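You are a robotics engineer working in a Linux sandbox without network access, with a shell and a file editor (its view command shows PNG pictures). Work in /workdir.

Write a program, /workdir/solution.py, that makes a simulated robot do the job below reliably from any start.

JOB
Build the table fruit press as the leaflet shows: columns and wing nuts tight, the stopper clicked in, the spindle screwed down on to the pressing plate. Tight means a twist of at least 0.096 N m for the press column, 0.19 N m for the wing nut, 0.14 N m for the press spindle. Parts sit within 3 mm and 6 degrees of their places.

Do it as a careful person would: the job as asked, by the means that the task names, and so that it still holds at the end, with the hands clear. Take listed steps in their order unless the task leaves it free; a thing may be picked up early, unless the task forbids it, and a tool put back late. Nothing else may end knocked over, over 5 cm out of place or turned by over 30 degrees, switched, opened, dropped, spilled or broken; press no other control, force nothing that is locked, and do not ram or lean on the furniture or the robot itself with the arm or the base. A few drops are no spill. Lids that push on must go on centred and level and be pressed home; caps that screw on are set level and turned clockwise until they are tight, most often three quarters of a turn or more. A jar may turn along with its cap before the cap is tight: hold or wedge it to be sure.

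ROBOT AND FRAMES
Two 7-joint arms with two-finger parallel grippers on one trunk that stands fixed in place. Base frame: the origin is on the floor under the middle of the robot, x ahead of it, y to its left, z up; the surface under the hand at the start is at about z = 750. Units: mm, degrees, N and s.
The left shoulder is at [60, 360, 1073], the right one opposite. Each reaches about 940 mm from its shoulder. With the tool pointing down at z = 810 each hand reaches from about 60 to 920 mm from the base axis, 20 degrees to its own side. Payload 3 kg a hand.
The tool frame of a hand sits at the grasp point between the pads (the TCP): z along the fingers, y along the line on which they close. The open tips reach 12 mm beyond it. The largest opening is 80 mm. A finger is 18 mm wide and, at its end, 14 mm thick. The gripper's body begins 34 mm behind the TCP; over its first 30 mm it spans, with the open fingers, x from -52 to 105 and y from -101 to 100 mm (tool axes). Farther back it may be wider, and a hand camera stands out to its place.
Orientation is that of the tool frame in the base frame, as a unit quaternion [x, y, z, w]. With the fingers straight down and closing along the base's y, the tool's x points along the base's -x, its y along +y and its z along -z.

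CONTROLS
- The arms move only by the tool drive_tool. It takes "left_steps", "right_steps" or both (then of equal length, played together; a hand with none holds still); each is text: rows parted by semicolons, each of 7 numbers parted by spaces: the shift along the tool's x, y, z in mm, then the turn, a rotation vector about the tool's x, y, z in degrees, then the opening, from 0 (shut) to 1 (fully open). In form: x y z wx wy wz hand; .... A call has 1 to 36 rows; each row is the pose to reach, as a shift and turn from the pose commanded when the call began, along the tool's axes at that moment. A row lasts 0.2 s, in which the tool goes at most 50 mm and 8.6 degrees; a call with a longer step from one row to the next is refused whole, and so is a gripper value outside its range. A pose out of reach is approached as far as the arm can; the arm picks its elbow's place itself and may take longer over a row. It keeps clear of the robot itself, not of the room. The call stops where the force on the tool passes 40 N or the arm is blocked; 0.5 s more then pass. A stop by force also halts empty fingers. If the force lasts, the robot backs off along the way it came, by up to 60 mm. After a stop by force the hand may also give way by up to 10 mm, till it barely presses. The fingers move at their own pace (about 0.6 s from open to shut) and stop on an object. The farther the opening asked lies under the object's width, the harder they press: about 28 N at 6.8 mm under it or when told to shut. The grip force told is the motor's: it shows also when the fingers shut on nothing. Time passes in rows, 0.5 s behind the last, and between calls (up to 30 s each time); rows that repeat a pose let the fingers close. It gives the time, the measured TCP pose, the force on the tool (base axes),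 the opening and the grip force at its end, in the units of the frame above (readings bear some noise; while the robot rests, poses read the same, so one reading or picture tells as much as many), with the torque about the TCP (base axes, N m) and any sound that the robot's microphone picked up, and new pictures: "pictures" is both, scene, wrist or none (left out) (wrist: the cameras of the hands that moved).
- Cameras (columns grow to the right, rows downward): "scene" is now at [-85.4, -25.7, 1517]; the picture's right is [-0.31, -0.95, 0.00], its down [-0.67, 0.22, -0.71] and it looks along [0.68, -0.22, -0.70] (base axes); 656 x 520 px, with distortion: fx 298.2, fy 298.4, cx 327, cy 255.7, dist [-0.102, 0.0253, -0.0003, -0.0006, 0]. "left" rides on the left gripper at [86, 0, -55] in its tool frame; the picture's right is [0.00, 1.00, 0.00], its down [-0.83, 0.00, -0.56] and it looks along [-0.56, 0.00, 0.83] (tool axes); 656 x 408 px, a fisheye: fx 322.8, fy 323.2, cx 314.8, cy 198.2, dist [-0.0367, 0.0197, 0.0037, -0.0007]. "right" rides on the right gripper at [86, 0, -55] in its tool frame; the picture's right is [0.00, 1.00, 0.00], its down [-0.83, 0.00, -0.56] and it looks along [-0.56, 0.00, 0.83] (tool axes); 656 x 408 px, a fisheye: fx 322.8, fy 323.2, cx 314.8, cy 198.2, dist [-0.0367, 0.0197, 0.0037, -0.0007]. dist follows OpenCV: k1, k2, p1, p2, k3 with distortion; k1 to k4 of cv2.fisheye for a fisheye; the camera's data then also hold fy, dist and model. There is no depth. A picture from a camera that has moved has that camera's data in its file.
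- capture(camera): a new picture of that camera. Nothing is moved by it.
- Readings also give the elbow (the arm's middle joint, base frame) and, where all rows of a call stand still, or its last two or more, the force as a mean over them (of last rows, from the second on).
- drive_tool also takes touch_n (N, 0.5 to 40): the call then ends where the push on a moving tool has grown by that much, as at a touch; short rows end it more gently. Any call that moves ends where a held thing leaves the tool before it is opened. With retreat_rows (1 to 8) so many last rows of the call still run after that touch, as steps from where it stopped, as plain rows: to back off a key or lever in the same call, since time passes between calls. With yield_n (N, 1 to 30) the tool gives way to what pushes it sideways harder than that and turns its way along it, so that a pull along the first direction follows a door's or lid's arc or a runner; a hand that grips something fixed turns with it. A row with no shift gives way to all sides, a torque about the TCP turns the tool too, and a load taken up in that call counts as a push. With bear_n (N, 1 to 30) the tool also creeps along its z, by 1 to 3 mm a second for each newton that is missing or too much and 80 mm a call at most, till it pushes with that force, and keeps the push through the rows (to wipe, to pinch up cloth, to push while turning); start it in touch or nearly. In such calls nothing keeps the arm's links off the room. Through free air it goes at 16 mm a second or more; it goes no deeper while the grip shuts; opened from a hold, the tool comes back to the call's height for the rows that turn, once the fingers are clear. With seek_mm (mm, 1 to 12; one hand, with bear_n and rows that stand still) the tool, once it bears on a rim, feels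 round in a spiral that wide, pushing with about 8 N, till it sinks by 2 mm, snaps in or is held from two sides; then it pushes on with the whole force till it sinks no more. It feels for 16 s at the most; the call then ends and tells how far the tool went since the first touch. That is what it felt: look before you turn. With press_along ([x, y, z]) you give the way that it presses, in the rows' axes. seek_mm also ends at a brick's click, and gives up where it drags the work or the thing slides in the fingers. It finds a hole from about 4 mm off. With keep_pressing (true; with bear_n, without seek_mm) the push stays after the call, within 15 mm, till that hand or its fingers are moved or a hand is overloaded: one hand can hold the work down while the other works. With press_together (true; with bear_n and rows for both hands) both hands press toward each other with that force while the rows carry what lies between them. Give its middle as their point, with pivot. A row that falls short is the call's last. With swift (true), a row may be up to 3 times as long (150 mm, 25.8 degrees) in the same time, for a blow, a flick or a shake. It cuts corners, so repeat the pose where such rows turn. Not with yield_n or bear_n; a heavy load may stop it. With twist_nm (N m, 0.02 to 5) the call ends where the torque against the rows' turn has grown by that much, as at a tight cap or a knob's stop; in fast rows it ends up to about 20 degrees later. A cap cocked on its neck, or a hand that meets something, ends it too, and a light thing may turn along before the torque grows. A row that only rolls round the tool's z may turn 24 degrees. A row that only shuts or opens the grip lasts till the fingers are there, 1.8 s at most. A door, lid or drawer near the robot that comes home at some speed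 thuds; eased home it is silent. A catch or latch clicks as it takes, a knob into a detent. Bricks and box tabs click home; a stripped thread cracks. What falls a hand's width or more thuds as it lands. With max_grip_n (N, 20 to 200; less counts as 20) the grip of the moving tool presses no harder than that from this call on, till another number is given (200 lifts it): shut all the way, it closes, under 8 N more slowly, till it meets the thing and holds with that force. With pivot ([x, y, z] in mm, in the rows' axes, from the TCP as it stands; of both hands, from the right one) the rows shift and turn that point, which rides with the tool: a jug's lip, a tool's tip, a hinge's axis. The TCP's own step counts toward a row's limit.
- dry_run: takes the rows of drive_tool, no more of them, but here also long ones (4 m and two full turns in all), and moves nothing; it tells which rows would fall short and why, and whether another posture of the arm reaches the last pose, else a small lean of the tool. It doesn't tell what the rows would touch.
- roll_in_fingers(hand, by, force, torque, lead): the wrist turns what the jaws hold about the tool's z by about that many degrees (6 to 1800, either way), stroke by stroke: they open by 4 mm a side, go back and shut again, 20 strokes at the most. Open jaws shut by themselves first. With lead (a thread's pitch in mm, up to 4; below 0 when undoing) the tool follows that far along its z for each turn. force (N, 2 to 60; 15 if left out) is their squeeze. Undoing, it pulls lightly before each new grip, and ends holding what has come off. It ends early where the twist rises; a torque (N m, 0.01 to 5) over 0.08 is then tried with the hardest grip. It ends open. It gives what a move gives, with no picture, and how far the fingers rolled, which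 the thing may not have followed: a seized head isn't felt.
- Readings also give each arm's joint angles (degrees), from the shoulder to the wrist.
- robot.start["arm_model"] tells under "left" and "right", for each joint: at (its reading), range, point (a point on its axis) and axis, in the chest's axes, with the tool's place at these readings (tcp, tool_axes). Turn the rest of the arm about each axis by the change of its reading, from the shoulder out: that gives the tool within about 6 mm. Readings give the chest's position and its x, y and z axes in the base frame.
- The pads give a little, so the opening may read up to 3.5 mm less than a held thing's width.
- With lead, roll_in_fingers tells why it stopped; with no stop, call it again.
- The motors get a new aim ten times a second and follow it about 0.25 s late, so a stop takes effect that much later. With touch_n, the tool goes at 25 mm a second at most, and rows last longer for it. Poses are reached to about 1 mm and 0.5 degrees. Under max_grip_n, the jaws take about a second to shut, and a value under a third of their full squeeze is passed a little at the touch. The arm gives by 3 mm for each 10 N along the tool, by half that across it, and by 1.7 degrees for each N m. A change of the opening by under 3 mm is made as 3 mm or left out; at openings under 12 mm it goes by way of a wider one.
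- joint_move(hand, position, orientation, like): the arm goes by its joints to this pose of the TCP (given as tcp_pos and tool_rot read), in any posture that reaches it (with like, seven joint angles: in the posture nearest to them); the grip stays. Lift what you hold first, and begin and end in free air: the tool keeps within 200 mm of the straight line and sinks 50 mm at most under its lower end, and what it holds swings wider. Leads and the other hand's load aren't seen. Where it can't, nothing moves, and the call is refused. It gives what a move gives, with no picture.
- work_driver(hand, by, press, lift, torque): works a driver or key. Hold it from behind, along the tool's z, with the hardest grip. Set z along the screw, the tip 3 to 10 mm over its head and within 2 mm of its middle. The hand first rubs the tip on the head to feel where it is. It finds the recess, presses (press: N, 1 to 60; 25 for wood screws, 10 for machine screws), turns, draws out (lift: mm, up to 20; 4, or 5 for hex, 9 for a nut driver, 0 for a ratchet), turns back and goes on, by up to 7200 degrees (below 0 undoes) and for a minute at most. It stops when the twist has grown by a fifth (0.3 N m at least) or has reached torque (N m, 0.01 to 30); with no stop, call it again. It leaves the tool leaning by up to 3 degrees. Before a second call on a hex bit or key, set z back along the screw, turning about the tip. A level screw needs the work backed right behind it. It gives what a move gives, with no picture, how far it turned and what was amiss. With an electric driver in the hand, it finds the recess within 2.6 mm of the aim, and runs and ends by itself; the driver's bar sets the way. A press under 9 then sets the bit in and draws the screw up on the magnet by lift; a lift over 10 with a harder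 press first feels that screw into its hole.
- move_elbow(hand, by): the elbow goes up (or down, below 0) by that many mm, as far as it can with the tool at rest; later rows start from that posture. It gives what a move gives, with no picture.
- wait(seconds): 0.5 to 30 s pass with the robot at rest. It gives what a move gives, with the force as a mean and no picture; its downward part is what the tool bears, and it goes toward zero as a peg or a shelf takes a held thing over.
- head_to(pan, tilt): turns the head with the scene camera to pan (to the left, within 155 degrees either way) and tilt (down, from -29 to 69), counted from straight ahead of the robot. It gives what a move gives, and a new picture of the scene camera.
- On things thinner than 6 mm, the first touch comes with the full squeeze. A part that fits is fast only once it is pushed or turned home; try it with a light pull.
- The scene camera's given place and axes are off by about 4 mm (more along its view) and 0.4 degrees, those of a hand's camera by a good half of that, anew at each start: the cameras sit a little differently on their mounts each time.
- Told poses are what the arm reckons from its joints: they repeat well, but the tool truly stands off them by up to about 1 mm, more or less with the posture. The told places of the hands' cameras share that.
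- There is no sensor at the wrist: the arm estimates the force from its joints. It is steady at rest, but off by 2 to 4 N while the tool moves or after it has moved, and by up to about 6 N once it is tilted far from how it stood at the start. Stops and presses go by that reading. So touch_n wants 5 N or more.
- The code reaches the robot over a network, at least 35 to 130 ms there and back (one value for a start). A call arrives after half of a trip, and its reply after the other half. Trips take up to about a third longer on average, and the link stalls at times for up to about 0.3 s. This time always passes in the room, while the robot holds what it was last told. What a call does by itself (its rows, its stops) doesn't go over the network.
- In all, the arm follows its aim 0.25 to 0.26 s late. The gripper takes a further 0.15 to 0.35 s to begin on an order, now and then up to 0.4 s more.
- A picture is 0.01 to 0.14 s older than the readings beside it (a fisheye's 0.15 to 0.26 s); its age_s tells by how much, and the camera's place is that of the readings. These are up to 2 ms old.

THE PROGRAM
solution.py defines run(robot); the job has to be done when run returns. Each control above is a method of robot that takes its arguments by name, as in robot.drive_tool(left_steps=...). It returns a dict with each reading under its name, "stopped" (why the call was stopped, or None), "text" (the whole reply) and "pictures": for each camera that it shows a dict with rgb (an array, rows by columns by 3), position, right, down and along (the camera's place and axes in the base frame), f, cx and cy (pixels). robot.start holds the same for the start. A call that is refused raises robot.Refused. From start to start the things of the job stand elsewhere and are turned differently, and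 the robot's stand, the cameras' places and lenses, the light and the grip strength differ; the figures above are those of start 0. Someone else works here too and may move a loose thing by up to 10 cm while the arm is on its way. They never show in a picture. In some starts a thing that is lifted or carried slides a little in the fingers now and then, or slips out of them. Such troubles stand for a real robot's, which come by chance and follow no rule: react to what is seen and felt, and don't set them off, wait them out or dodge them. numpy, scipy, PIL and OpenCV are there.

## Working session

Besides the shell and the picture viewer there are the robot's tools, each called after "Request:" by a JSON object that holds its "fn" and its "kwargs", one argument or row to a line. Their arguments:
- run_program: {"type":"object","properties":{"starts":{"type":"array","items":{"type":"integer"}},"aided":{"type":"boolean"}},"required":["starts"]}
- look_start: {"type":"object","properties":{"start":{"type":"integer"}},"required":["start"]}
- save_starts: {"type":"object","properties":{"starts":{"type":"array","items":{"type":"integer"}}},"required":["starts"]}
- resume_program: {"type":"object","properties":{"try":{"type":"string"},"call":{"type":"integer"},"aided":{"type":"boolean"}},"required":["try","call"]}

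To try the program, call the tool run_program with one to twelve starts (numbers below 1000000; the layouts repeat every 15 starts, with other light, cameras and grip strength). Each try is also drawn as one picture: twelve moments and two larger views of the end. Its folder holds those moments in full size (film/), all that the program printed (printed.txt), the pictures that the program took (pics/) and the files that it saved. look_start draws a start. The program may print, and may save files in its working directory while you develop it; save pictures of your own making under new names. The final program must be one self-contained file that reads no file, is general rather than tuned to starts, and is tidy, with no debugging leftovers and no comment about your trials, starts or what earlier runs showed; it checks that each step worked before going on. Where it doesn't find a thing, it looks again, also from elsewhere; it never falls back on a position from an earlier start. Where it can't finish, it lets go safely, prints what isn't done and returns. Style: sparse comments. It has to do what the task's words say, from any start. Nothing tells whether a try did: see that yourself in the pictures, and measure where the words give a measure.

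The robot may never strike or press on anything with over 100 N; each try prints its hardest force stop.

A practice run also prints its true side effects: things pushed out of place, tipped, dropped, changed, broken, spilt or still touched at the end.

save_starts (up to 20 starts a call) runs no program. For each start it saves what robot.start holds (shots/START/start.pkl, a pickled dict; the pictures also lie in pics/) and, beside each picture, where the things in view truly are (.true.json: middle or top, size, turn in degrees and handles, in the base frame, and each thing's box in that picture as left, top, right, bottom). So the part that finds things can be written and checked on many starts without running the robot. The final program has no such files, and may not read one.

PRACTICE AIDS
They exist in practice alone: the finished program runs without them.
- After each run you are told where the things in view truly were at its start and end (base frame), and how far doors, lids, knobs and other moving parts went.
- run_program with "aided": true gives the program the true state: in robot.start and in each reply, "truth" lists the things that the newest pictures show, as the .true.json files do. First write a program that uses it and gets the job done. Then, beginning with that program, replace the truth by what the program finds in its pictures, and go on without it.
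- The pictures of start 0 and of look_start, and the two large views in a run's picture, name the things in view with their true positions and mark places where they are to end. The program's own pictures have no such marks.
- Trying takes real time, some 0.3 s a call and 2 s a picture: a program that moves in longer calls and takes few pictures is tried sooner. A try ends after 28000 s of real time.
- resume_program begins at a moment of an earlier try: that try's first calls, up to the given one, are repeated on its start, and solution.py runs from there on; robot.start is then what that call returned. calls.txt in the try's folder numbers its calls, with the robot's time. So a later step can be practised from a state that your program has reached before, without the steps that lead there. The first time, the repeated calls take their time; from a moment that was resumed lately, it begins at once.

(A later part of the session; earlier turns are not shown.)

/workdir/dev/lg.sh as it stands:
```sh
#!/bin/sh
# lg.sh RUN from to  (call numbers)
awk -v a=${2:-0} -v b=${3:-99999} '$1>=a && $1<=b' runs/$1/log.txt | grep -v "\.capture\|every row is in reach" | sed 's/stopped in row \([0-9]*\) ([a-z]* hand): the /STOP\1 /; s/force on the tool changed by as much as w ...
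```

View /tmp/ev.png

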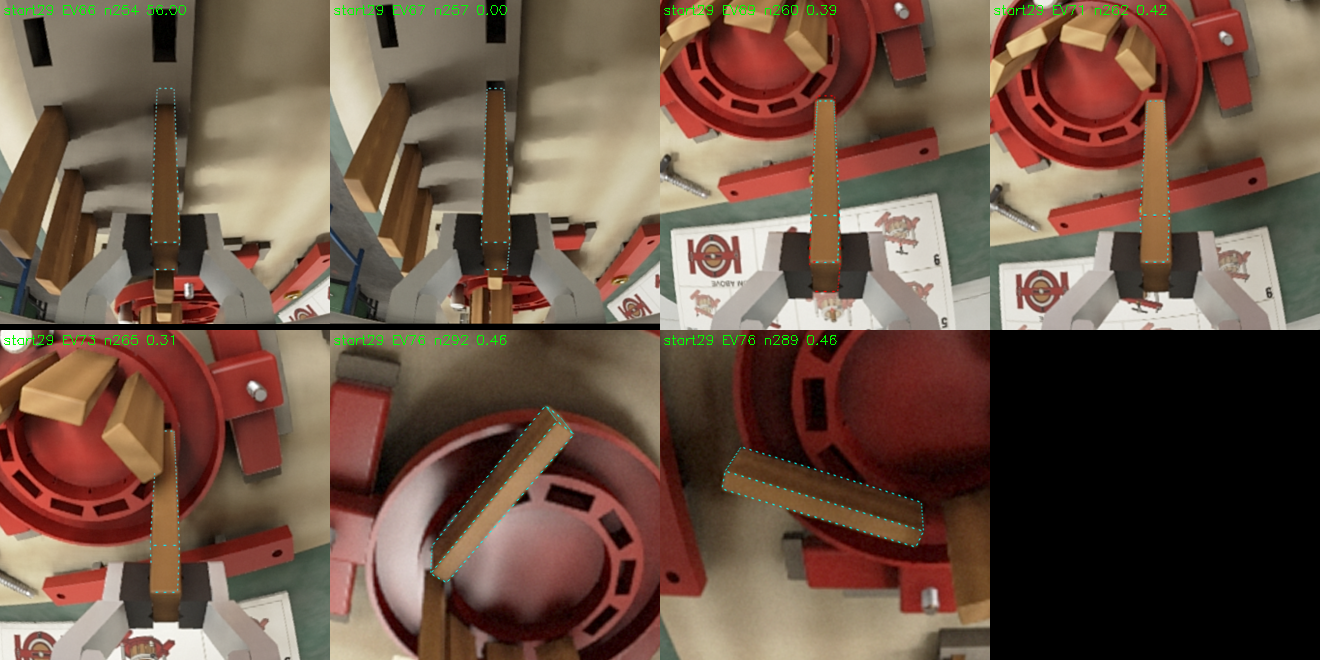

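```bash
cd /workdir && for r in 15 16 17 19 20 22 23 25 26 27 28 29; do echo "== $r"; grep -E "EV[0-9]+ (imprint|lifted|see_load)" runs/014_start$r/log.txt | sed 's/  */ /g; s/\[ /[/g' | awk '{tag=$4; sh=$5; sc=$6; i=index($0,"| est-true"); et=(i?substr($0,i+11):"-"); j=index($0," d["); dd=substr($0,j+1,index(substr($0,j+1),"]")); if(tag=="imprint"){printf "\n%s %s: ", $3, sh; printf "I%s", et} else if(tag=="lifted") printf " L%s", et; else printf " S(%s)%s", sc, et}' | sed 's/tilt /t/g' | cut -c1-230; echo; done
```

```text
== 15

EV13 COLUMN: I[0.2 0. -1.1] t0 L[-0.3 0.1 -0.2] t0 S(0.22)[-0.4 -0.5 -1. ] t1
EV19 COLUMN: I[0.4 -0. -1.1] t0 L[0.2 -0.1 -0.5] t1 S(0.19)[-0.5 0.2 -0.4] t1
EV27 PLATE: I[-0. 0.3 -0.3] t0 L[-0.2 -0.1 -1.3] t0 S(0.29)[0.4 -0.7 -1. ] t0
EV33 BAR: I[-0.1 -0.3 -0.6] t0 L[-0.8 -0. -0.5] t0 S(0.27)[-0.4 0. -0.6] t1
EV40 NUT: I- L- S(0.10)-
EV48 SPINDLE: I- L- S(0.17)-
EV55 SPINDLE: I- L-

== 16

EV21 STOPPER: I[-0.3 1.2 -0.1] t85 L[0.5 1.5 -0.6] t85 S(0.11)[0.1 -0.8 -0.8] t85
EV26 STOPPER: I[0. -0.8 -0.1] t85 L[0. -0. 0.2] t85 S(0.06)[0.2 -0.2 0.7] t2 S(0.04)[0.1 -0.1 0.1] t1
EV34 SLAT: I[-0.4 0.3 -1.2] t0 L[-0.3 0.6 -1.1] t0 S(0.27)[0.2 -0.4 -0.5] t1 S(0.28)[0.3 -0.4 0.3] t1
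EV42 SLAT: I[0.5 -0.3 -1.2] t0 L[0.6 -0.3 -0.7] t0 S(0.24)[0.2 -0.8 -0.4] t1
EV48 SLAT: I[0.7 -0.1 -1.2] t0 L[0.6 -0. -0.8] t1 S(0.35)[5.9 -5.8 -9. ] t1 S(0.19)[3.3 -2.3 -12.4] t18 S(0.26)[3.6 12.3 17.9] t0
EV61 SLAT: I[0.2 0. -0.9] t90 L[0. 0.3 -0.5] t90 S(0.02)[1. 1. 0.2] t0 S(-0.01)[0.2 -0.1 -0.1] t0
EV70 SLAT: I[0. -0.2 -1.2] t0 L[0.1 -0.6 -1.4] t0 S(0.23)[0.5 0.1 -0.2] t1
EV76 SLAT: I[0.2 -0.3 -1.2] t1 L[-0. -0.5 -0.6] t0 S(0.26)[0.6 0.4 -0.5] t1 S(0.29)[0.5 -0.2 -0.4] t1
EV84 SLAT: I[-0.2 -0.7 -1.2] t1 L[0.2 -1.5 -1.2] t1 S(0.26)[-0.3 -1.3 -0.9] t1 S(0.14)[-0.2 -0.5 -0.5] t1
EV92 SLAT: I[-0. -0.9 -1.2] t0 L[-0.1 -1.1 -0.6] t0 S(0.27)[0.8 0. -0.6] t2 S(0.11)[1.2 0.4 -0.3] t2
EV100 SLAT: I[-0.7 -0.6 -1.2] t0 L[-0.3 -0.5 -0.7] t0 S(0.26)[1. -0.1 -0.8] t1 S(0.12)[0.9 -0.1 0. ] t2
EV108 SLAT: I[-0.7 1. -1.2] t0

== 17

EV14 STOPPER: I[0.7 -1.5 0.4] t85 L[0.9 -1.4 0.4] t85 S(0.05)[0.7 1.4 2.1] t2 S(0.04)[0.8 0.3 2.1] t2
EV23 SLAT: I[0.3 0.1 -0.8] t0 L[0.1 -0.6 0.2] t0 S(0.27)[0.5 -0.7 -0. ] t0 S(0.28)[0.4 0.2 -1.1] t0
EV31 SLAT: I[-0.3 0. 0.2] t0 L[-0.2 -0.1 -0.4] t0 S(0.26)[0.6 -0.8 -0.3] t0
EV37 SLAT: I[0.2 0.3 -0.8] t0 L[-0.2 0.1 -1.1] t0 S(0.32)[0.6 0.5 -0. ] t1 S(0.18)[0.1 0.2 -0.6] t1
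EV45 SLAT: I[-0.5 0. -0.8] t0 L[-0.4 0.1 -0.1] t0 S(0.26)[-0. -0.6 -0.8] t0 S(0.07)[-0.7 0.3 -0.5] t0
EV53 SLAT: I[0.3 -0.2 -0.8] t0 L[-0. -0.4 -0.5] t0 S(0.24)[-0.3 -0.3 -0.1] t1 S(0.14)[0. 0.2 -0.7] t0
EV61 SLAT: I[0.1 -0.4 -0.8] t0 L[-0.4 -0.6 -0.1] t0 S(0.33)[0.9 -0.5 -0.1] t1 S(0.23)[0.7 -0.2 -0.8] t1
EV69 SLAT: I[-0.5 -0.3 -0.8] t1 L[-0.6 -0.3 0.1] t1 S(0.24)[-1.2 0.2 -0.6] t1 S(0.09)[-0.2 -0.3 -0.8] t1
EV77 SLAT: I[0.6 0.1 -0.8] t0 L[0.2 -0.5 0.2] t0 S(0.32)[-0.2 -0.5 -0.5] t1 S(0.18)[0. 0.7 -1. ] t1
EV85 SLAT: I[-0.2 0.3 -0.8] t0 L[-0.2 0.7 -0.1] t0 S(0.29)[0.5 0.1 -0.7] t0 S(0.11)[-0.1 -0. -0.6] t0
EV93 SLAT: I[0.8 0.9 -0.8] t1 L[0.9 0.5 -0.1] t1 S(0.30)[0.9 1.2 0.2] t0 S(0.14)[1. 0.7 -0.2] t0
EV102 HOOP: I[-0.3 0.5 1.1] t9 L[-0.4 0.5 0.6] t10 S(0.03)[-0. 0.1 0.3] t0
EV110 PLATE: I[1.8 0.2 0.2] t0 L[1.6 -0.2 0.2] t0 S(0.27)[0.6 1.3 -0. ] t0 S(0.25)[1.3 1.3 -0.5] t0
EV119 SPINDLE: I- L- S(0.28)-

== 19

EV15 STOPPER: I[0.4 -0.8 0.2] t85 L[0.5 -0.2 -0.3] t85 S(0.04)[1. -0.3 -0.3] t85
EV20 STOPPER: I[0.2 -0.4 0.2] t85 L[0.1 -0.6 -0.5] t85 S(0.16)[-0.6 -0.3 -0.7] t1 S(0.15)[-0.8 0. -1.3] t1
EV29 SLAT: I[-0.3 -0.8 -0. ] t0 L[-0.3 -0.9 -1. ] t0 S(0.26)[-0.1 -0.4 -0.8] t1 S(0.21)[0.4 -1.4 -0.3] t1
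EV37 SLAT: I[-0.4 -0.6 -1. ] t0 L[-0.3 -0.8 -0.4] t0 S(0.34)[-0.8 -0.3 -0.2] t0 S(0.18)[-0.9 -0.2 -0.4] t0
EV45 SLAT: I[0.5 -0.5 -1. ] t1 L[-0.2 -0.7 -0.1] t1 S(0.18)[-1.1 -0.3 -0.9] t1 S(0.20)[-0.9 -0.3 -0.4] t0
EV53 SLAT: I[0.3 -0.7 -1. ] t0 L[0.5 -0.1 -1.2] t0 S(0.33)[-0.5 0.5 -1.9] t1 S(0.08)[-0.7 0.3 -1.6] t0
EV61 SLAT: I[-0.7 -0.3 -1.1] t1 L[-0.3 -0.6 -1.1] t0 S(0.15)[-0.7 0.1 -0.9] t1
EV67 SLAT: I[-0.4 -0.1 -1.1] t0 L[0.4 0.5 -1.3] t0 S(0.12)[-0.5 -0.1 -0.3] t0 S(0.14)[0. 0. -0.4] t0
EV75 SLAT: I[-0.6 -0.5 -1.1] t0 L[-0.5 0.1 -0.7] t0 S(0.11)[0.1 0.6 -0.9] t1 S(0.08)[-0.2 -0.5 -1. ] t0
EV83 SLAT: I[0.7 -0.7 -1.1] t0 L[1.1 -0.9 -0.5] t0 S(0.10)[0.4 -0.3 0. ] t1 S(0.01)[0.7 -0.7 -0.8] t0
EV91 SLAT: I[0.3 -0.4 -1.1] t0 L[0.3 -0.2 -0.9] t1 S(0.12)[-0.2 -0.5 -0.1] t1 S(0.17)[-0.5 0.3 -0.1] t0
EV99 SLAT: I[0. -0.4 -1.1] t1 L[0.1 -0.8 -0.8] t1 S(0.04)[0.7 -0.1 -0.3] t1 S(0.12)[0.5 -0.2 -1. ] t1
EV108 HOOP: I[-0.8 -0.5 1.9] t9 L[-0.3 0.4 2. ] t9 S(0.49)[-0.7 0.2 1.4] t0
EV115 PLATE: I[-0.3 -1.3 -1.1] t0 L[-0.7 -1.3 -1. ] t0 S(0.20)[0.1 -1.2 -1.4] t0 S(0.13)[0.1 -1.2 -0.9] t0
EV124 SPINDLE: I- L- S(0.15)-

== 20

EV15 STOPPER: I[0.3 1. 0.3] t86 L[0.5 1. 0.1] t86 S(0.07)[-0.7 1.3 0. ] t1
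EV22 NUT: I- L- S(0.30)-
EV28 SPINDLE: I- L- S(0.05)-
EV33 SPINDLE: I- L- S(0.07)-
EV38 SLAT: I[-0.3 0.3 -1. ] t0 L[0.5 0.2 0.1] t0 S(0.35)[-0.4 -0.3 -0.2] t1 S(0.26)[0.4 -0.2 0.1] t1
EV46 SLAT: I[0.5 2.5 -0.9] t0 L[-0.3 2.2 -0.1] t0 S(0.17)[1.5 0.3 1.6] t1
EV52 SLAT: I[0.2 0.9 -1. ] t0 L[0.5 0.9 -0.4] t0 S(0.16)[0.4 -0.5 -0.2] t1 S(0.05)[0.6 -0.2 -0.6] t1
EV60 SLAT: I[-0.4 -1.1 -1. ] t0 L[-0.5 -1.2 -0.7] t0 S(0.27)[0.3 -1.2 1.1] t1 S(0.20)[0.3 -0.8 1. ] t1
EV68 SLAT: I[-0. 3.4 -1. ] t1 L[-0. 3.4 -0.5] t1 S(0.00)[1.4 2.1 -0.1] t1
EV74 SLAT: I[-0.8 2.3 -1. ] t0 L[-0.3 2. 0. ] t0 S(0.17)[0.7 2.1 -0.3] t0 S(0.20)[-5.1 -5.8 -11.2] t0
EV82 SLAT: I[-0.1 2.8 -1. ] t0 L[-0.1 2.8 -0.2] t0 S(0.24)[0.2 2.1 -1. ] t0 S(0.29)[0.4 -11.4 -9.8] t0
EV91 SLAT: I[0.4 2.4 -1. ] t1 L[-0.3 2.2 -0.8] t1 S(0.06)[1.1 1.4 -0.4] t0 S(0.10)[0.8 0.9 -0.3] t0
EV99 SLAT: I[-0.4 2.6 -1. ] t0 L[-0.3 2.7 -0.2] t0 S(0.27)[-1.2 1.9 -0.6] t0 S(0.16)[-1.5 2.7 -0.1] t0
EV107 SLAT: I[0.1 2.7 -1. ] t1 L[0.3 2.5 -0.9] t1 S(0.18)[-1. 1.5 0.3] t1 S(0.10)[-0.9 1.3 -0.4] t1

== 22

EV14 STOPPER: I[0.4 -0.5 -0.3] t85 L[0.2 -0.9 -0.4] t85 S(0.08)[-0.6 0.1 -1.1] t86
EV19 STOPPER: I[-1.2 -0.6 -0.3] t86 L[-1.4 -0.3 -0.5] t86 S(-0.00)[-0.6 -0.5 0.9] t1 S(-0.01)[-1.3 -0.8 0.7] t1
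EV29 NUT: I- L- S(0.25)-
EV34 NUT: I- L- S(0.22)-
EV42 SPINDLE: I- L- S(0.02)-
EV47 SLAT: I[-1.1 -1. -1.5] t0 L[-0.7 -1.8 -1.5] t0 S(0.27)[-1.2 -1.8 -1.5] t1 S(0.30)[-0.8 -1.9 -1.2] t1
EV55 SLAT: I[-0.6 -0.3 -1.5] t0 L[-0.8 -0.5 -0.8] t0 S(0.31)[-0.5 -1. -1.6] t1
EV61 SLAT: I[0.2 -0.7 -1.5] t0 L[0.6 -1. -1.3] t0 S(0.14)[1. -0.4 -1. ] t1 S(0.25)[0.1 -0.2 -0.7] t1
EV69 SLAT: I[-0.9 -0.3 -1.5] t0 L[0. -0.6 -1.2] t0 S(0.29)[-0.4 -0.5 -0.5] t1 S(0.09)[-1. 0.1 -0.5] t1
EV77 SLAT: I[-0.5 -0.5 -0.5] t0 L[-0.9 -1. -0.9] t0 S(0.38)[-0.8 -0.9 -1.1] t1 S(0.24)[-0.4 -0.4 -1.1] t1
EV85 SLAT: I[-0.8 -0.7 -1.5] t0 L[-0.9 -0.9 -0.7] t0 S(0.27)[0.6 -0.6 -0.9] t1 S(0.21)[0.4 -0. -1.1] t1
EV93 SLAT: I[-0.9 -0.5 -1.5] t0 L[0. -0.8 -1.3] t0 S(0.23)[0.7 -0.6 -1.6] t1
EV99 SLAT: I[-0.7 -0.6 -1.5] t1 L[-0.8 -0.7 -0.5] t1 S(0.32)[-1.1 -0.6 -1. ] t1 S(0.12)[-0.7 -0.1 -0.9] t1
EV107 SLAT: I[-0.5 -0.9 -0.5] t0 L[-0.8 -0.2 -1.4] t0 S(0.26)[-0.5 -0. -1. ] t1 S(0.09)[0. -0.6 -1.2] t1
EV115 SLAT: I[-0.5 -0.7 -1.5] t0 L[-0.1 -0.8 -1.2] t0 S(0.33)[0.1 -1.4 -0.8] t1 S(0.15)[0.4 -1. -1.5] t1
EV124 HOOP: I[-0.5 -0.9 -0.3] t0 L[-1. -1.2 -0.7] t0 S(0.33)[0.1 0.2 -0.7] t0

== 23

EV13 COLUMN: I[0.1 -0.6 -0.5] t0 L[-0.4 -0.8 -0. ] t0 S(0.27)[0.2 -0.4 -0.1] t1
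EV21 COLUMN: I[1. -0.8 -0.5] t0 L[0.6 -1.1 0.2] t0 S(0.24)[0. -0.9 -0.4] t1
EV28 PLATE: I[-0.7 -0.9 0.3] t0 L[-1.2 -0.8 -0.5] t0 S(0.27)[-0.7 -1.3 -0.4] t0
EV34 BAR: I[0.5 -0.4 0. ] t0 L[0.6 -0.2 -0.2] t0 S(0.18)[0.5 -0.5 -0.5] t1
EV41 NUT: I- L- S(0.05)-

== 25

EV14 COLUMN: I[2. 0.8 -0.8] t0 L[1.8 1.1 -0.4] t0 S(0.16)[0.7 1.4 -0.3] t1
EV20 COLUMN: I[1. 1.4 -0.8] t0 L[1.2 1.4 -1.1] t0 S(0.22)[0.9 1.5 -0. ] t0
EV27 PLATE: I[0.1 0.8 0.1] t0 L[0.5 -0. -0.6] t0 S(0.37)[0.4 0. -0.3] t0
EV33 BAR: I[0.6 -0.5 -0.3] t0 L[0.2 0.2 -0.4] t0
EV37 BAR: I[-0.2 -0. 0.9] t1 L[0.1 -0.1 1.1] t2 S(0.24)[-0. 0.3 0.7] t2
EV44 NUT: I- L- S(0.21)-

== 26

EV15 STOPPER: I[0.9 0.8 -0.2] t85 L[0.8 0.7 -0.6] t85 S(0.04)[-1. -1.2 -0.9] t85
EV20 STOPPER: I[0.5 -0.1 -0.2] t86 L[0.3 0.4 -0.3] t86 S(-0.00)[-0.4 -0.2 0.1] t1 S(0.01)[-0.2 -0.4 -0.4] t1
EV30 NUT: I- L- S(0.13)-
EV35 NUT: I- L- S(-0.01)-
EV43 SPINDLE: I- L-
EV48 SPINDLE: I- L- S(0.08)-
EV53 SPINDLE: I- L-
EV58 SPINDLE: I- L- S(0.22)-
EV63 SLAT: I[0.1 0.4 -1.3] t0 L[0.1 0.2 -0.9] t0 S(0.27)[-0. -0.4 -1.2] t0 S(0.27)[0.1 -0.5 -0.5] t0
EV71 SLAT: I[-0.5 -0.1 -1.3] t1 L[-0.5 0. -0.9] t0 S(0.32)[0.5 -0.5 -0.5] t0
EV77 SLAT: I[0. 0.2 -1.3] t0 L[-0.2 -0.5 -0.4] t0 S(0.28)[0.5 -0.2 -0.6] t0 S(0.11)[-0.2 0.5 -0.8] t0
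EV85 SLAT: I[0.1 -0.3 -1.3] t0 L[-0.1 -1.1 -0.4] t0 S(0.29)[0.4 -0.5 -1.4] t0 S(0.19)[0.9 -0.4 -0.8] t0
EV93 SLAT: I[0.5 0. -1.4] t0 L[0.2 -0.2 -1.6] t0 S(0.23)[1.3 0.1 -0.7] t1

== 27

EV14 STOPPER: I[-0.3 0.1 -0.1] t125 L[-0.8 -0.1 0. ] t125 S(0.28)[-0.9 -0.5 -3.7] t99
EV21 STOPPER: I[-1.2 -0.1 -1.1] t85 L[-0.5 -0.2 -0.9] t85 S(0.04)[-0.6 -0.2 0.3] t1 S(0.10)[-0.7 0.7 1. ] t2
EV31 SPINDLE: I- L- S(0.03)- S(0.03)-
EV38 SLAT: I[-0.1 -0. -0.2] t0 L[0.3 -0. -0.8] t0 S(0.24)[-0.2 -0.8 -0.9] t1 S(0.24)[-0.4 -0.2 -0.9] t0
EV46 SLAT: I[-0.6 -0.5 -1.2] t2 L[-1.1 -0.4 -0.9] t1 S(0.22)[-0.5 -0.8 -0.9] t1
EV52 SLAT: I[-0.8 -0.6 -1.2] t0 L[-0.9 -0.4 -0.4] t0 S(0.21)[0.4 -0.6 -0.7] t1 S(0.19)[-0.2 -0.8 -0.3] t1
EV62 SLAT: I[-0.8 0.5 12.4] t1 L[-1. 0.3 13.3] t1 S(0.28)[-1.4 -1.1 12.4] t1 S(0.30)[0.4 -1.1 1.8] t0 S(0.32)[-0.8 -0.2 0.5] t3 S(0.36)[-1. -0.4 0.3] t3
EV74 SLAT: I[0.2 -0.4 -1.2] t1 L[0.3 -0.6 -1.1] t0 S(0.27)[-0.7 -0.4 -0.3] t1 S(0.12)[-0.6 -0.8 -1.1] t1
EV87 SLAT: I[0.4 -0.2 12.4] t0 L[0.1 -0.2 12.8] t0 S(0.13)[-0. 0.2 12.7] t0 S(0.03)[-0.2 -0.4 12.8] t0

== 28

EV14 STOPPER: I[-0.4 -1.1 0.1] t87 L[-0.4 -1.4 -0.6] t86 S(0.28)[0. -0.2 0.6] t1 S(0.28)[-0.1 -0.4 0.4] t1
EV24 NUT: I- L- S(0.15)-
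EV30 SPINDLE: I- L- S(0.30)-
EV37 SPINDLE: I- L- S(-0.01)-
EV42 SLAT: I[0. -0.2 -0.9] t0 L[-0.2 0.3 -0.1] t0 S(0.22)[0.5 -0.9 -0.6] t1
EV49 SLAT: I[0.9 -0.7 -0.9] t0 L[0.8 -1.3 -0.1] t0 S(0.29)[0.1 -1.1 -0.9] t0
EV55 SLAT: I[0.5 -0.5 -0.9] t0 L[0.4 -1.4 -0. ] t0 S(0.31)[0.4 -0.1 -0.4] t1 S(0.12)[0.4 -0.7 -0.2] t1
EV63 SLAT: I[0.9 -0.5 -0.9] t0 L[0.8 -0.8 -1. ] t0 S(0.15)[0.6 -0.1 -0.4] t0 S(0.13)[0.3 0.1 -0.8] t0
EV71 SLAT: I[0.4 -0.9 -0.9] t0 L[0.5 -0.7 0.2] t0 S(0.31)[0.9 -1. -0. ] t1 S(0.25)[0.6 -1. -0.7] t1
EV80 SLAT: I[0. -0.9 -0.9] t0 L[0. -1.1 0.1] t0 S(0.29)[-0.2 -0. -0.3] t0 S(0.03)[0.2 -0.5 -0.3] t0
EV88 SLAT: I[0.4 -0.7 0.1] t0 L[0.5 -0.9 -0.8] t0 S(0.24)[0.9 -1.1 -1.3] t0 S(0.10)[0.4 -0.5 -0.9] t0
EV96 SLAT: I[0.8 -0.8 -0.9] t0 L[0.9 -1.2 -0.5] t0 S(0.23)[0.5 -0.3 -0.1] t0 S(0.22)[1. 0. -0.1] t0
EV104 SLAT: I[0.7 -0.5 -0.9] t0 L[0.5 -0.5 -1. ] t0 S(0.17)[0. -0.6 -1. ] t0 S(0.08)[0.3 -0.7 -0.7] t0
EV112 SLAT: I[0.8 -0.9 -0.9] t0 L[0.7 -0.5 0.1] t0 S(0.29)[-0.3 -0.9 0. ] t1 S(0.09)[0.1 -1. -0.7] t1
EV121 HOOP: I[0.3 0.2 1.6] t9 L[0.4 -0.3 0.8] t8 S(0.02)[-0.6 0.2 0.5] t0

== 29

EV14 COLUMN: I[1.6 1.8 -1. ] t1 L[2. 1.2 0.1] t1 S(0.29)[2.3 1.2 -0.1] t1
EV20 STOPPER: I[-0.4 0.7 -0. ] t85 L[-0.5 1.5 -0.1] t85 S(0.05)[0.4 -0.3 -0.4] t85
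EV27 STOPPER: I[1.6 0.9 -0. ] t86 L[1.3 0.6 0.2] t86 S(-0.00)[0.7 -0.2 -1.3] t0 S(-0.00)[0.5 -0.2 -1.1] t1
EV35 SLAT: I[0.1 0.2 -1.2] t0 L[0.1 0.2 -1.1] t0 S(0.30)[-0.7 -0.2 -1. ] t1
EV41 SLAT: I[0.1 -0. -1.2] t0 L[0.8 -0.1 0. ] t0 S(0.33)[0.6 -0.2 -1.1] t1 S(0.15)[0.5 -0.2 -1.3] t0
EV49 SLAT: I[-0.1 -0.3 -1.2] t0 L[-0.5 -0.6 -0.7] t0 S(0.16)[0.2 -0.6 -0.5] t1 S(0.04)[-0.4 -0.4 -0.7] t1
EV58 SLAT: I[0.2 -0.1 -1.2] t0 L[0.2 -0.2 -0.5] t0 S(0.28)[-0.1 -0.7 -0.7] t1 S(0.28)[0.3 -0.5 -1.3] t1
EV66 SLAT: I[0.5 -0.5 -1.2] t1 L[0.1 -0.3 -0.5] t1 S(0.39)[3.2 -0.7 -11.6] t2 S(0.42)[0.9 -0.6 -12. ] t7 S(0.31)[1.2 -0.1 -11.8] t7
EV89 SLAT: I[0.1 1.9 -1.2] t1 L[-0. 2.2 -0.8] t1 S(0.18)[-1.9 -3.1 -11.7] t1
EV95 SLAT: I[0.5 1.5 -1.2] t1 L[0.4 1.8 -0.9] t1 S(0.24)[0.6 2.1 -1.3] t1 S(0.19)[0.4 1.2 -1.3] t1
EV103 SLAT: I[0.6 1.6 -1.2] t1 L[0.5 1.4 -0.4] t0 S(0.07)[1.8 0.4 -0.3] t1 S(0.08)[1.5 0.5 -0.4] t1
```

```bash
cd /workdir && grep -n "PRINT" runs/014_start2[56]/log.txt; grep -n -B14 -A8 "PRINT bar" runs/014_start25/log.txt | cut -c1-220
```

```text
runs/014_start25/log.txt:256: 172  255.9 PRINT bar: it left the fingers
runs/014_start25/log.txt:363: 244  354.0 PRINT nut: the hand was stopped while it turned
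runs/014_start25/log.txt:394: 269  402.7 PRINT nut: the hand was stopped while it turned
runs/014_start25/log.txt:496: 352  532.4 PRINT time cap
runs/014_start26/log.txt:295: 200  271.8 PRINT spindle: it is no longer where it was
runs/014_start26/log.txt:329: 223  294.0 PRINT spindle: it left the fingers
runs/014_start26/log.txt:410: 279  363.6 PRINT spindle: it left the fingers
runs/014_start26/log.txt:656: 422  521.6 PRINT time cap
242- 163  247.6 EV32 fit:pick BAR 0.00 [781.2 -59.7 771.7] t1.3 y-0 d[ 0.2 -0.  -0. ] r[-1.1  0.6 -0.1] | est-true [ 1.3  0.5 -0.3] tilt 0
243- 163  247.6 agreement 0.38
244- 164  248.6   .r pick/lower_round n1 [781.3 -59.  813.3] L1 Y90 g42.3 F [-0. -1.  1.] T-0.03 q [22, -24, -58]   
245- 165  250.4   .r lower_round/feel n6 [781.5 -59.3 786.1] L1 Y90 g42.3 F [-1. -1.  0.] T0.12 q [22, -24, -58]   
246- 166  252.2   .r pick/fingers n2 [781.6 -59.2 785.9] L1 Y90 g29.7 F [ 0. -1.  0.] T0.04 q [22, -24, -58]   
247- 167  252.2   .capture right
248- 167  252.2 EV33 imprint BAR 119.00 [781.5 -59.7 771.7] t1.2 y0 d[0. 0. 0.] r[0. 0. 0.] | est-true [ 0.6 -0.5 -0.3] tilt 0
249- 168  253.3   .r transfer/pick n2 [781.  -59.5 809.4] L1 Y90 g29.7 F [ 1. -1. -4.] T-0.01 q [22, -24, -58]   
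250- 169  254.3   .r advance/transfer n2 [781.2 -59.5 809.8] L1 Y90 g29.7 F [-0. -1. -3.] T0.00 q [22, -24, -58]   
251- 170  254.3   .capture right
252- 170  254.3 EV34 lifted BAR 0.00 [781.  -60.  795.6] t1.3 y0 d[0. 0. 0.] r[0. 0. 0.] | est-true [ 0.2  0.2 -0.4] tilt 0
253- 170  254.3 > put
254- 171  254.3   .dry right every row is in reach
255- 172  255.9   .r travel/go n13 [781.6 -59.4 915.1] L1 Y90 g0.0 F [ 0. -1.  0.] T0.01 q [23, -21, -59] stopped in row 3 (right hand): the held thing left the tool; the commanded pose is now the measured one  
256: 172  255.9 PRINT bar: it left the fingers
257- 173  257.1   .r free_hand/fingers n2 [781.6 -59.2 914.9] L1 Y90 g14.0 F [ 0. -1. -0.] T-0.02 q [23, -21, -59]   
258- 174  258.5   .r free_hand/back_off n4 [781.7 -58.8 950. ] L1 Y90 g14.0 F [0. 0. 0.] T0.12 q [23, -21, -60]   
259- 174  258.5 > find bar
260- 175  258.5   .dry right every row is in reach
261- 176  260.2   .r travel/go n5 [781.8 -86.5 887.1] L0 Y90 g80.1 F [ 0. -0.  0.] T0.01 q [23, -21, -60]   
262- 177  260.2   .capture right
263- 178  260.2   .dry right every row is in reach
264- 179  262.6   .r travel/go n8 [755.6 -52.2 887.5] L0 Y-15 g80.1 F [-1.  0.  1.] T0.14 q [6, -5, 41]   
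```

```bash
cd /workdir && awk '/> find spindle/{f=1} f' runs/014_start26/log.txt | awk '$2>200 && $2<380' | grep -v "capture\|every row" | sed 's/  */ /g; s/\[ /[/g' | cut -c1-190 | head -110
```

```text
 140 204.5 .r travel/go n6 [519.6 -541.2 797.2] L3 Y110 g50.7 F [1. -0. -0.] T-0.12 q [16, -26, -111] 
 141 204.5 EV29 fit:pick NUT 0.00 [514.7 -532.5 762.1] t124.0 y29 d[-0.3 0.3 0. ] r[-0. -0. 0.4] 
 141 204.5 agreement 0.32
 142 205.4 .r pick/lower_round n1 [519.7 -541.2 787.5] L3 Y110 g50.7 F [-1. 0. 0.] T-0.07 q [15, -28, -110] 
 143 207.2 .r lower_round/feel n6 [520.9 -543.3 762.7] L3 Y110 g50.7 F [3. 3. -2.] T0.05 q [12, -30, -107] 
 144 208.3 .r lower_round/feel n3 [520.9 -543.2 762.7] L3 Y110 g50.7 F [3. 2. -1.] T0.04 q [12, -30, -107] stopped in row 3 (right hand): the force on the tool changed by as much as was aske
 145 209.1 .r pick/lower_round n1 [521. -543.2 762.7] L3 Y110 g50.7 F [3. 3. -1.] T0.03 q [12, -30, -107] 
 146 210.9 .r pick/fingers n2 [520.8 -543. 763.3] L3 Y110 g38.2 F [2. 2. -2.] T0.05 q [12, -30, -107] 
 147 210.9 EV30 imprint NUT 63.00 [515.1 -532.3 762.1] t124.0 y28 d[0. 0. 0.] r[0. 0. 0.] 
 148 212.0 .r transfer/pick n2 [520.4 -543.6 787. ] L3 Y110 g38.2 F [2. 2. -3.] T-0.10 q [15, -28, -110] 
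 149 212.9 .r step/transfer n2 [520.4 -543.5 787. ] L3 Y110 g38.2 F [2. 2. -2.] T-0.09 q [15, -28, -110] 
 150 212.9 EV31 lifted NUT 0.00 [514.7 -532.9 785.8] t123.9 y28 d[0. 0. 0.] r[0. 0. 0.] 
 150 212.9 > put
 152 216.0 .r travel/go n12 [505.5 -601.2 772.9] L3 Y22 g38.2 F [1. -1. -0.] T0.06 q [0, -7, -44] 
 153 216.0 EV32 see_load NUT 0.13 [516.1 -595.1 771.8] t123.9 y-60 d[0.1 0. 0.1] r[-0. 0.1 -0. ] 
 153 216.0 > enter
 154 217.0 .r put/enter n1 [505.7 -601.3 769.4] L3 Y22 g38.2 F [0. 0. 0.] T0.11 q [0, -7, -44] 
 155 218.2 .r enter/feel n5 [506.2 -601.1 763.1] L3 Y22 g38.2 F [-1. 1. -1.] T0.10 q [0, -7, -44] stopped in row 4 (right hand): the force on the tool changed by as much as was asked; the co
 155 218.2 < enter True left -0.2
 156 219.6 .r let_go/fingers n2 [506.2 -601.1 763.1] L3 Y22 g50.2 F [-0. 1. -2.] T0.09 q [0, -7, -43] 
 157 221.0 .r let_go/back_off n4 [507.5 -600.3 797.9] L3 Y22 g50.2 F [2. 0. 0.] T0.06 q [0, -6, -44] 
 157 221.0 > find nut
 159 222.6 .r travel/go n5 [483.1 -606. 866.8] L0 Y15 g80.1 F [1. 2. -3.] T-0.06 q [0, 0, -44] 
 162 225.0 .r travel/go n8 [522.9 -622.9 866.2] L0 Y120 g80.1 F [-1. 1. -2.] T-0.01 q [14, -7, -144] 
 163 225.0 EV33 find NUT 0.36 [516.4 -594.6 762.1] t124.0 y-58 
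 163 225.0 > plan nut
 164 225.0 LEG right c14.0 R [504.6 -602.1 765.3] L41 Y-148 -> spot[500.7 -604.3 765.8] L59 Y30 grip[0. 10.4 9.9] w38.4 short9
 164 225.0 > pick nut
 166 237.0 .r travel/go n20 [485.1 -614.4 791.1] L42 Y-148 g49.9 F [-0. 1. -2.] T-0.21 q [7, 82, 32] 
 167 237.0 EV34 fit:pick NUT 0.00 [516.4 -594.6 762.1] t124.0 y-58 d[0. -0. 0.] r[-0. 0. -0.1] 
 167 237.0 agreement 0.27
 168 237.9 .r pick/lower_round n1 [491.3 -610.4 783.8] L42 Y-148 g49.9 F [-2. 1. -5.] T-0.28 q [7, 84, 31] 
 169 239.7 .r lower_round/feel n6 [504.4 -601.7 765.7] L41 Y-148 g49.9 F [0. 1. -5.] T-0.18 q [8, 87, 29] 
 170 240.7 .r lower_round/feel n3 [504.5 -601.7 765.4] L41 Y-148 g49.9 F [-1. 2. -5.] T-0.26 q [8, 87, 29] stopped in row 2 (right hand): the force on the tool changed by as much as was aske
 171 241.5 .r pick/lower_round n1 [504.6 -601.6 765.3] L41 Y-148 g49.9 F [-1. 2. -5.] T-0.27 q [8, 87, 29] 
 172 242.8 .r pick/fingers n2 [504.5 -601.8 766.4] L41 Y-148 g38.5 F [-2. 3. -0.] T-0.30 q [8, 87, 29] 
 173 242.8 EV35 imprint NUT 71.00 [516.3 -594.4 762.1] t124.0 y-58 d[0. 0. 0.] r[0. 0. 0.] 
 174 243.9 .r transfer/pick n2 [504.1 -601.7 789.9] L41 Y-148 g38.5 F [-2. 3. -4.] T-0.52 q [8, 84, 33] 
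 175 244.8 .r step/transfer n2 [504.1 -601.8 789.7] L41 Y-148 g38.5 F [-3. 3. -4.] T-0.52 q [8, 85, 33] 
 176 244.8 EV36 lifted NUT 0.00 [515.9 -594.4 785.4] t124.0 y-58 d[0. 0. 0.] r[0. 0. 0.] 
 176 244.8 > put
 178 249.4 .r travel/go n19 [500.1 -604.5 774.9] L59 Y30 g38.5 F [-1. 1. -2.] T-0.23 q [9, 94, -161] 
 179 249.4 EV37 see_load NUT -0.01 [505.7 -601.2 762.1] t23.9 y120 d[-0.1 -0. 0.2] r[0. -0.1 -0. ] 
 179 249.4 > enter
 180 250.3 .r put/enter n1 [500.3 -604.8 771.8] L59 Y30 g38.5 F [-2. 3. -4.] T-0.37 q [9, 95, -162] 
 181 251.5 .r enter/feel n5 [500.4 -604.6 765.3] L59 Y30 g38.5 F [-1. 3. -3.] T-0.32 q [8, 95, -162] stopped in row 3 (right hand): the force on the tool changed by as much as was asked; the
 181 251.5 < enter True left -0.2
 182 252.9 .r let_go/fingers n2 [500.4 -604.6 765.3] L59 Y30 g50.4 F [-1. 2. -3.] T-0.31 q [8, 95, -162] 
 183 254.2 .r let_go/back_off n4 [473.5 -619.1 783.7] L59 Y30 g50.4 F [-1. 2. -4.] T-0.55 q [7, 91, -161] 
 183 254.2 > find nut
 185 257.1 .r travel/go n11 [516.2 -624.9 872.3] L0 Y105 g80.1 F [2. 2. -1.] T-0.02 q [-3, 1, -136] 
 188 259.4 .r travel/go n8 [483.1 -598.6 872.2] L0 Y0 g80.1 F [2. 0. -2.] T-0.01 q [-16, 5, -33] 
 189 259.4 EV38 find NUT 0.41 [505.5 -601.8 749.3] t0.0 y-60 
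 189 259.4 > plan nut
 190 259.4 LEG right c0.2 [505.5 -601.8 763. ] L0 Y-60 -> seat[631.1 -214.3 932.8] L0 Y60 grip[0. 0. 13.7] w16.1 short0
 190 259.4 > find spindle
 192 263.5 .r travel/go n12 [798.4 -434.6 878.3] L0 Y30 g80.1 F [1. 2. -1.] T0.00 q [-3, 2, -36] 
 195 265.8 .r travel/go n8 [814.2 -395.1 878.9] L0 Y-75 g80.1 F [-0. 1. -1.] T0.02 q [-20, 18, 64] 
 196 265.8 EV39 find SPINDLE 0.36 [860.9 -428.2 767.1] t86.0 y-100 
 196 265.8 > plan spindle
 197 265.8 LEG right c12.5 R [817.4 -420.6 775.1] L3 Y170 -> spot[687.9 -566.4 763.1] L3 Y-29 grip[-0.7 4.9 44.5] w11.5 short2
 197 265.8 > pick spindle
 199 271.8 .r travel/go n17 [815.3 -420.1 810.4] L3 Y170 g23.9 F [-0. 1. 0.] T0.15 q [19, -21, -164] 
 200 271.8 EV40 fit:pick SPINDLE 0.00 [860.8 -428.3 767.1] t86.0 y-100 d[-0. -0.2 0. ] r[-0. 0. -0.1] 
 200 271.8 agreement 0.08
 200 271.8 PRINT spindle: it is no longer where it was
 201 272.9 .r free_hand/fingers n2 [815.3 -420.2 810.3] L3 Y170 g23.9 F [-0. 1. 0.] T0.14 q [19, -21, -164] 
 202 274.2 .r free_hand/back_off n4 [813. -420. 844.7] L3 Y170 g23.9 F [0. -0. -1.] T-0.05 q [20, -21, -164] 
 202 274.2 > find spindle
 204 276.3 .r travel/go n7 [834.4 -444.5 879.9] L0 Y120 g79.8 F [2. 0. -2.] T0.10 q [12, -11, -121] 
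 207 278.6 .r travel/go n8 [796.4 -428.7 879.9] L0 Y15 g79.8 F [0. 0. 0.] T0.18 q [-4, 3, -22] 
 208 278.6 EV41 find SPINDLE 0.43 [860.4 -429.4 769.8] t88.2 y-100 
 208 278.6 > plan spindle
 209 278.6 LEG right c12.5 R [817.1 -421.8 776.2] L2 Y170 -> spot[687.7 -566.2 764.1] L2 Y-29 grip[-0.7 4.9 44.1] w11.5 short2
 209 278.6 > pick spindle
 211 284.2 .r travel/go n16 [817.9 -422.5 810.7] L2 Y170 g23.7 F [-0. -0. -2.] T0.01 q [19, -19, -166] 
 212 284.2 EV42 fit:pick SPINDLE 0.00 [859.7 -428.4 769.8] t88.2 y-100 d[-0.7 1. 0. ] r[0. 0. 0.3] 
 212 284.2 agreement 0.21
 213 285.1 .r pick/lower_round n1 [817.1 -420.6 800.4] L2 Y170 g23.7 F [-1. 2. -2.] T0.01 q [19, -20, -166] 
 214 286.9 .r lower_round/feel n6 [817. -420.9 775.9] L2 Y170 g23.7 F [2. 2. -0.] T0.12 q [19, -20, -166] 
 215 288.1 .r lower_round/feel n3 [816.9 -421.1 774.3] L2 Y170 g23.7 F [1. 1. -0.] T0.15 q [19, -20, -166] stopped in row 3 (right hand): the force on the tool changed by as much as was aske
 216 288.9 .r pick/lower_round n1 [817. -421.1 774.4] L2 Y170 g23.7 F [1. 1. -0.] T0.13 q [19, -20, -166] 
 217 290.5 .r pick/fingers n2 [817. -421.3 774.4] L2 Y170 g10.9 F [2. 1. -0.] T0.13 q [19, -20, -166] 
 218 290.5 EV43 imprint SPINDLE 65.00 [859.7 -428.6 769.8] t88.2 y-100 d[0. 0. 0.] r[0. 0. 0.] 
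 219 291.5 .r transfer/pick n2 [816.7 -421.7 798.7] L2 Y170 g10.9 F [3. 0. 1.] T-0.02 q [19, -20, -166] 
 220 292.5 .r step/transfer n2 [816.8 -421.6 798.7] L2 Y170 g10.9 F [3. 0. 1.] T-0.02 q [19, -20, -166] 
 221 292.5 EV44 lifted SPINDLE 0.00 [859.5 -428.9 794.2] t88.3 y-100 d[0. 0. 0.] r[0. 0. 0.] 
 221 292.5 > put
 223 294.0 .r travel/go n24 [816.8 -420.7 892.9] L2 Y170 g0.0 F [1. 0. -1.] T0.14 q [21, -18, -166] stopped in row 4 (right hand): the held thing left the tool; the commanded pose is now the
 223 294.0 PRINT spindle: it left the fingers
 224 295.3 .r free_hand/fingers n2 [816.9 -420.7 892.7] L2 Y170 g14.0 F [1. -0. -1.] T0.15 q [21, -18, -166] 
 225 296.7 .r free_hand/back_off n4 [817.7 -420.5 928.2] L2 Y170 g14.0 F [2. 1. -2.] T0.12 q [21, -18, -167] 
 225 296.7 > find spindle
 227 298.8 .r travel/go n7 [833.4 -444. 886.4] L0 Y120 g80.1 F [2. 1. 0.] T0.14 q [13, -11, -121] 
 230 301.1 .r travel/go n8 [794.6 -428.9 886.6] L0 Y15 g80.1 F [1. 1. -1.] T0.12 q [-3, 3, -22] 
 231 301.1 EV45 find SPINDLE 0.23 [894.3 -383.3 758.4] t80.4 y-83 
 233 308.5 .r travel/go n5 [830.4 -396.1 875.4] L0 Y15 g80.1 F [0. -0. 1.] T0.11 q [-3, 2, -18] 
 236 311.6 .r travel/go n12 [848.8 -386.6 878.2] L17 Y165 g80.1 F [1. 0. -2.] T0.08 q [19, -28, -150] 
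 239 315.8 .r travel/go n17 [848.8 -362.3 874.9] L0 Y-75 g80.1 F [1. -0. -2.] T0.10 q [-16, 15, 69] 
 240 315.8 EV46 find SPINDLE 0.24 [893.2 -384.4 755.8] t78.5 y-83 
 240 315.8 > plan spindle
 241 315.8 LEG right c13.2 R [850.3 -390.3 767.5] L3 Y188 -> spot[754.2 -603.4 765.9] L3 Y-89 grip[-0.3 2.9 44.8] w11.5 short0
 241 315.8 > pick spindle
 243 329.0 .r travel/go n19 [848.3 -391.1 802.6] L4 Y188 g23.7 F [-0. -0. -1.] T0.03 q [21, -22, -181] 
 244 329.0 EV47 fit:pick SPINDLE 0.00 [893.3 -384.4 755.8] t78.5 y-83 d[0. 0. 0.] r[-0. 0. 0.1] 
 244 329.0 agreement 0.13
 245 330.0 .r pick/lower_round n1 [848.8 -390.5 791.8] L4 Y188 g23.7 F [1. -1. 0.] T0.01 q [21, -22, -181] 
 246 331.8 .r lower_round/feel n6 [850.7 -389.8 767.1] L3 Y188 g23.7 F [0. 2. -1.] T0.04 q [20, -23, -181] 
 247 333.1 .r pick/fingers n2 [850.8 -389.8 767.1] L3 Y188 g11.2 F [1. 2. -1.] T0.02 q [20, -23, -181] 
 248 333.1 EV48 imprint SPINDLE 65.00 [893.2 -384. 755.8] t78.5 y-83 d[0. 0. 0.] r[0. 0. 0.] 
```

```bash
cd /workdir && W=190 sh dev/lg.sh 014_start26 248 312
```

```text
 248 333.1 EV48 imprint SPINDLE 65.00 [893.2 -384 755.8] t78.5 y-83 d[0 0 0] r[0 0 0] 
 249 334.1 .r transfer/pick n2 [850.4 -390.2 791.3] L4 Y188 g11.2 F [0 0 -2] T0.06 q [21, -22, -181] 
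 250 335.1 .r step/transfer n2 [850.4 -390.2 791 ] L4 Y188 g11.2 F [0 0 -4] T0.08 q [21, -22, -181] 
 251 335.1 EV49 lifted SPINDLE 0.00 [892.8 -384.4 779.8] t78.6 y-83 d[0 0 0] r[0 0 0] 
 251 335.1 > put
 253 341.7 .r travel/go n29 [754.6 -603.1 775.6] L3 Y-89 g11.2 F [-2 1 -1] T-0.01 q [-19, 25, 56] 
 254 341.7 EV50 see_load SPINDLE 0.08 [754 -560.4 764.2] t77.9 y0 d[0 -0.1 0 ] r[-0.5 0 0 ] 
 254 341.7 > enter
 255 342.6 .r put/enter n1 [754.4 -603.1 771.2] L3 Y-89 g11.2 F [0 2 -1] T0.10 q [-19, 26, 56] 
 256 343.9 .r enter/feel n5 [754.6 -603.2 765.2] L3 Y-89 g10.9 F [1 0 -2] T0.06 q [-19, 26, 56] STOP4 touch
 256 343.9 < enter True left -0.3
 257 345.3 .r let_go/fingers n2 [754.6 -603.3 766.6] L3 Y-89 g23.9 F [3 1 -2] T0.05 q [-19, 26, 56] 
 258 346.7 .r let_go/back_off n4 [754.3 -604.6 801.8] L3 Y-89 g23.9 F [2 1 -3] T0.10 q [-20, 25, 56] 
 258 346.7 > find spindle
 260 348.5 .r travel/go n6 [747.4 -573.1 873.4] L0 Y-75 g79.8 F [2 0 -1] T0.09 q [-21, 18, 47] 
 263 350.8 .r travel/go n8 [731.5 -612.6 872.1] L0 Y30 g79.8 F [0 0 -3] T0.01 q [-2, 2, -51] 
 264 350.8 EV51 find SPINDLE 0.33 [754.4 -559.8 755.3] t86.2 y-2 
 264 350.8 > plan spindle
 265 350.8 LEG right c8.3 R [752.2 -604.9 766.9] L26 Y87 -> stand[610.6 -421.1 808.3] L60 Y-127 grip[1.1 8.5 45.9] w11.5 short6
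 265 350.8 > pick spindle
 267 354.2 .r travel/go n9 [751.5 -620.6 798.8] L26 Y87 g23.4 F [1 0 -4] T-0.08 q [17, 8, -118] 
 268 354.2 EV52 fit:pick SPINDLE 0.00 [754.4 -559.8 755.3] t86.2 y-2 d[0 0 -0] r[0 0 0] 
 268 354.2 agreement 0.26
 269 355.1 .r pick/lower_round n1 [752 -614.8 788.5] L26 Y88 g23.4 F [-1 1 -2] T-0.22 q [17, 8, -118] 
 270 356.9 .r lower_round/feel n6 [752.5 -606 766.7] L26 Y88 g23.4 F [0 1 -2] T-0.01 q [17, 8, -118] 
 271 358.2 .r lower_round/feel n3 [752.3 -605.6 764.7] L26 Y87 g23.4 F [2 0 -2] T0.08 q [17, 8, -118] STOP3 touch
 272 358.9 .r pick/lower_round n1 [752.5 -605.6 764.7] L26 Y87 g23.4 F [2 0 -2] T0.09 q [17, 8, -118] 
 273 360.3 .r pick/fingers n2 [752.5 -605.6 764.9] L26 Y87 g10.9 F [2 0 -1] T0.12 q [17, 8, -118] 
 274 360.3 EV53 imprint SPINDLE 50.00 [754.6 -559.8 755.3] t86.2 y-2 d[0 0 0] r[0 0 0] 
 275 361.3 .r transfer/pick n2 [752.3 -605.7 788.7] L26 Y87 g10.9 F [0 1 -4] T-0.04 q [18, 8, -117] 
 276 362.3 .r step/transfer n2 [752.2 -605.5 789.3] L26 Y87 g10.9 F [0 1 -5] T-0.03 q [18, 8, -117] 
 277 362.3 EV54 lifted SPINDLE 0.00 [754.3 -559.7 779.7] t86.2 y-2 d[0 0 0] r[0 0 0] 
 277 362.3 > put
 279 363.6 .r travel/go n25 [751.9 -606.4 890.4] L26 Y87 g0.0 F [1 0 -2] T0.03 q [19, 9, -115] STOP3 held thing left the tool; the commanded pose is now the measured one 
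 279 363.6 PRINT spindle: it left the fingers
 280 365.0 .r free_hand/fingers n2 [752 -606.4 890 ] L26 Y87 g14.0 F [0 0 -3] T0.00 q [19, 9, -115] 
 281 366.4 .r free_hand/back_off n4 [751.3 -621.2 921.8] L26 Y87 g14.0 F [1 2 -2] T-0.16 q [19, 8, -115] 
 281 366.4 > find spindle
 283 368.2 .r travel/go n6 [759.2 -625.7 874.6] L0 Y105 g79.8 F [0 1 -1] T0.13 q [11, -10, -120] 
 286 370.5 .r travel/go n8 [725.4 -600.1 874.6] L0 Y0 g79.8 F [1 -1 -2] T-0.05 q [-6, 5, -23] 
 287 370.5 EV55 find SPINDLE 0.29 [775.6 -541.3 756.8] t87.6 y0 
 289 374.9 .r travel/go n5 [748.7 -580.7 868.8] L0 Y0 g79.8 F [0 1 -3] T0.05 q [-6, 5, -20] 
 292 377.2 .r travel/go n8 [781.9 -606.9 868.7] L0 Y105 g79.8 F [0 1 -2] T-0.11 q [12, -11, -118] 
 295 380.8 .r travel/go n14 [781.8 -555.3 868.4] L0 Y-105 g79.8 F [0 0 -3] T0.10 q [-22, 20, 80] 
 296 380.8 EV56 find SPINDLE 0.30 [776.2 -541.7 755.1] t86.1 y-1 
 296 380.8 > plan spindle
 297 380.8 LEG right c8.5 R [774.9 -586.9 766.8] L26 Y88 -> stand[610.8 -421.3 808.3] L60 Y-126 grip[0.9 8.5 45.9] w11.5 short6
 297 380.8 > pick spindle
 299 389.3 .r travel/go n16 [774.4 -601.9 798.2] L26 Y88 g23.4 F [-2 1 -1] T-0.12 q [19, 5, -115] 
 300 389.3 EV57 fit:pick SPINDLE 0.00 [776.1 -541.6 755.1] t86.1 y-1 d[-0.1 0.1 0 ] r[0 0 0.3] 
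 300 389.3 agreement 0.15
 301 390.2 .r pick/lower_round n1 [774.3 -597.8 788.8] L26 Y89 g23.4 F [0 -2 -3] T0.01 q [19, 5, -116] 
 302 392.1 .r lower_round/feel n6 [775.5 -586.3 766.2] L26 Y89 g23.4 F [0 2 -2] T-0.08 q [19, 5, -116] 
 303 393.2 .r lower_round/feel n3 [775.7 -586.8 765.1] L26 Y89 g23.4 F [-1 2 -2] T-0.08 q [19, 5, -116] STOP3 touch
 304 394.0 .r pick/lower_round n1 [775.7 -586.8 765.1] L26 Y89 g23.4 F [-1 2 -2] T-0.08 q [19, 5, -116] 
 305 395.3 .r pick/fingers n2 [775.6 -586.7 765.4] L26 Y89 g10.9 F [0 1 -2] T-0.05 q [19, 5, -116] 
 306 395.3 EV58 imprint SPINDLE 46.00 [776.6 -541.6 755.1] t86.1 y-1 d[0 0 0] r[0 0 0] 
 307 396.4 .r transfer/pick n2 [775.4 -586.4 788.5] L26 Y89 g10.9 F [1 1 -2] T-0.04 q [19, 5, -115] 
 308 397.3 .r step/transfer n2 [775.4 -586.5 789.7] L26 Y89 g10.9 F [1 1 -1] T-0.04 q [19, 5, -115] 
 309 397.3 EV59 lifted SPINDLE 0.00 [776.4 -541.4 779.4] t86.1 y-1 d[0 0 0] r[0 0 0] 
 309 397.3 > put
 311 403.0 .r travel/go n25 [611.5 -419.9 842.6] L60 Y-126 g10.9 F [-2 2 -6] T-0.40 q [17, 85, 30] 
 312 403.0 EV60 fit:see_load BOARD 0.00 [630.9 -109 761.4] t0.0 y0 d[0.5 0.3 0 ] r[0 0 0] 
 312 403.0 EV61 see_load SPINDLE 0.22 [618.8 -409.9 796.2] t2.8 y150 d[3.1 4.3 -0.6] r[2.4 -1.7 0 ] 
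 312 403.0 > enter
```

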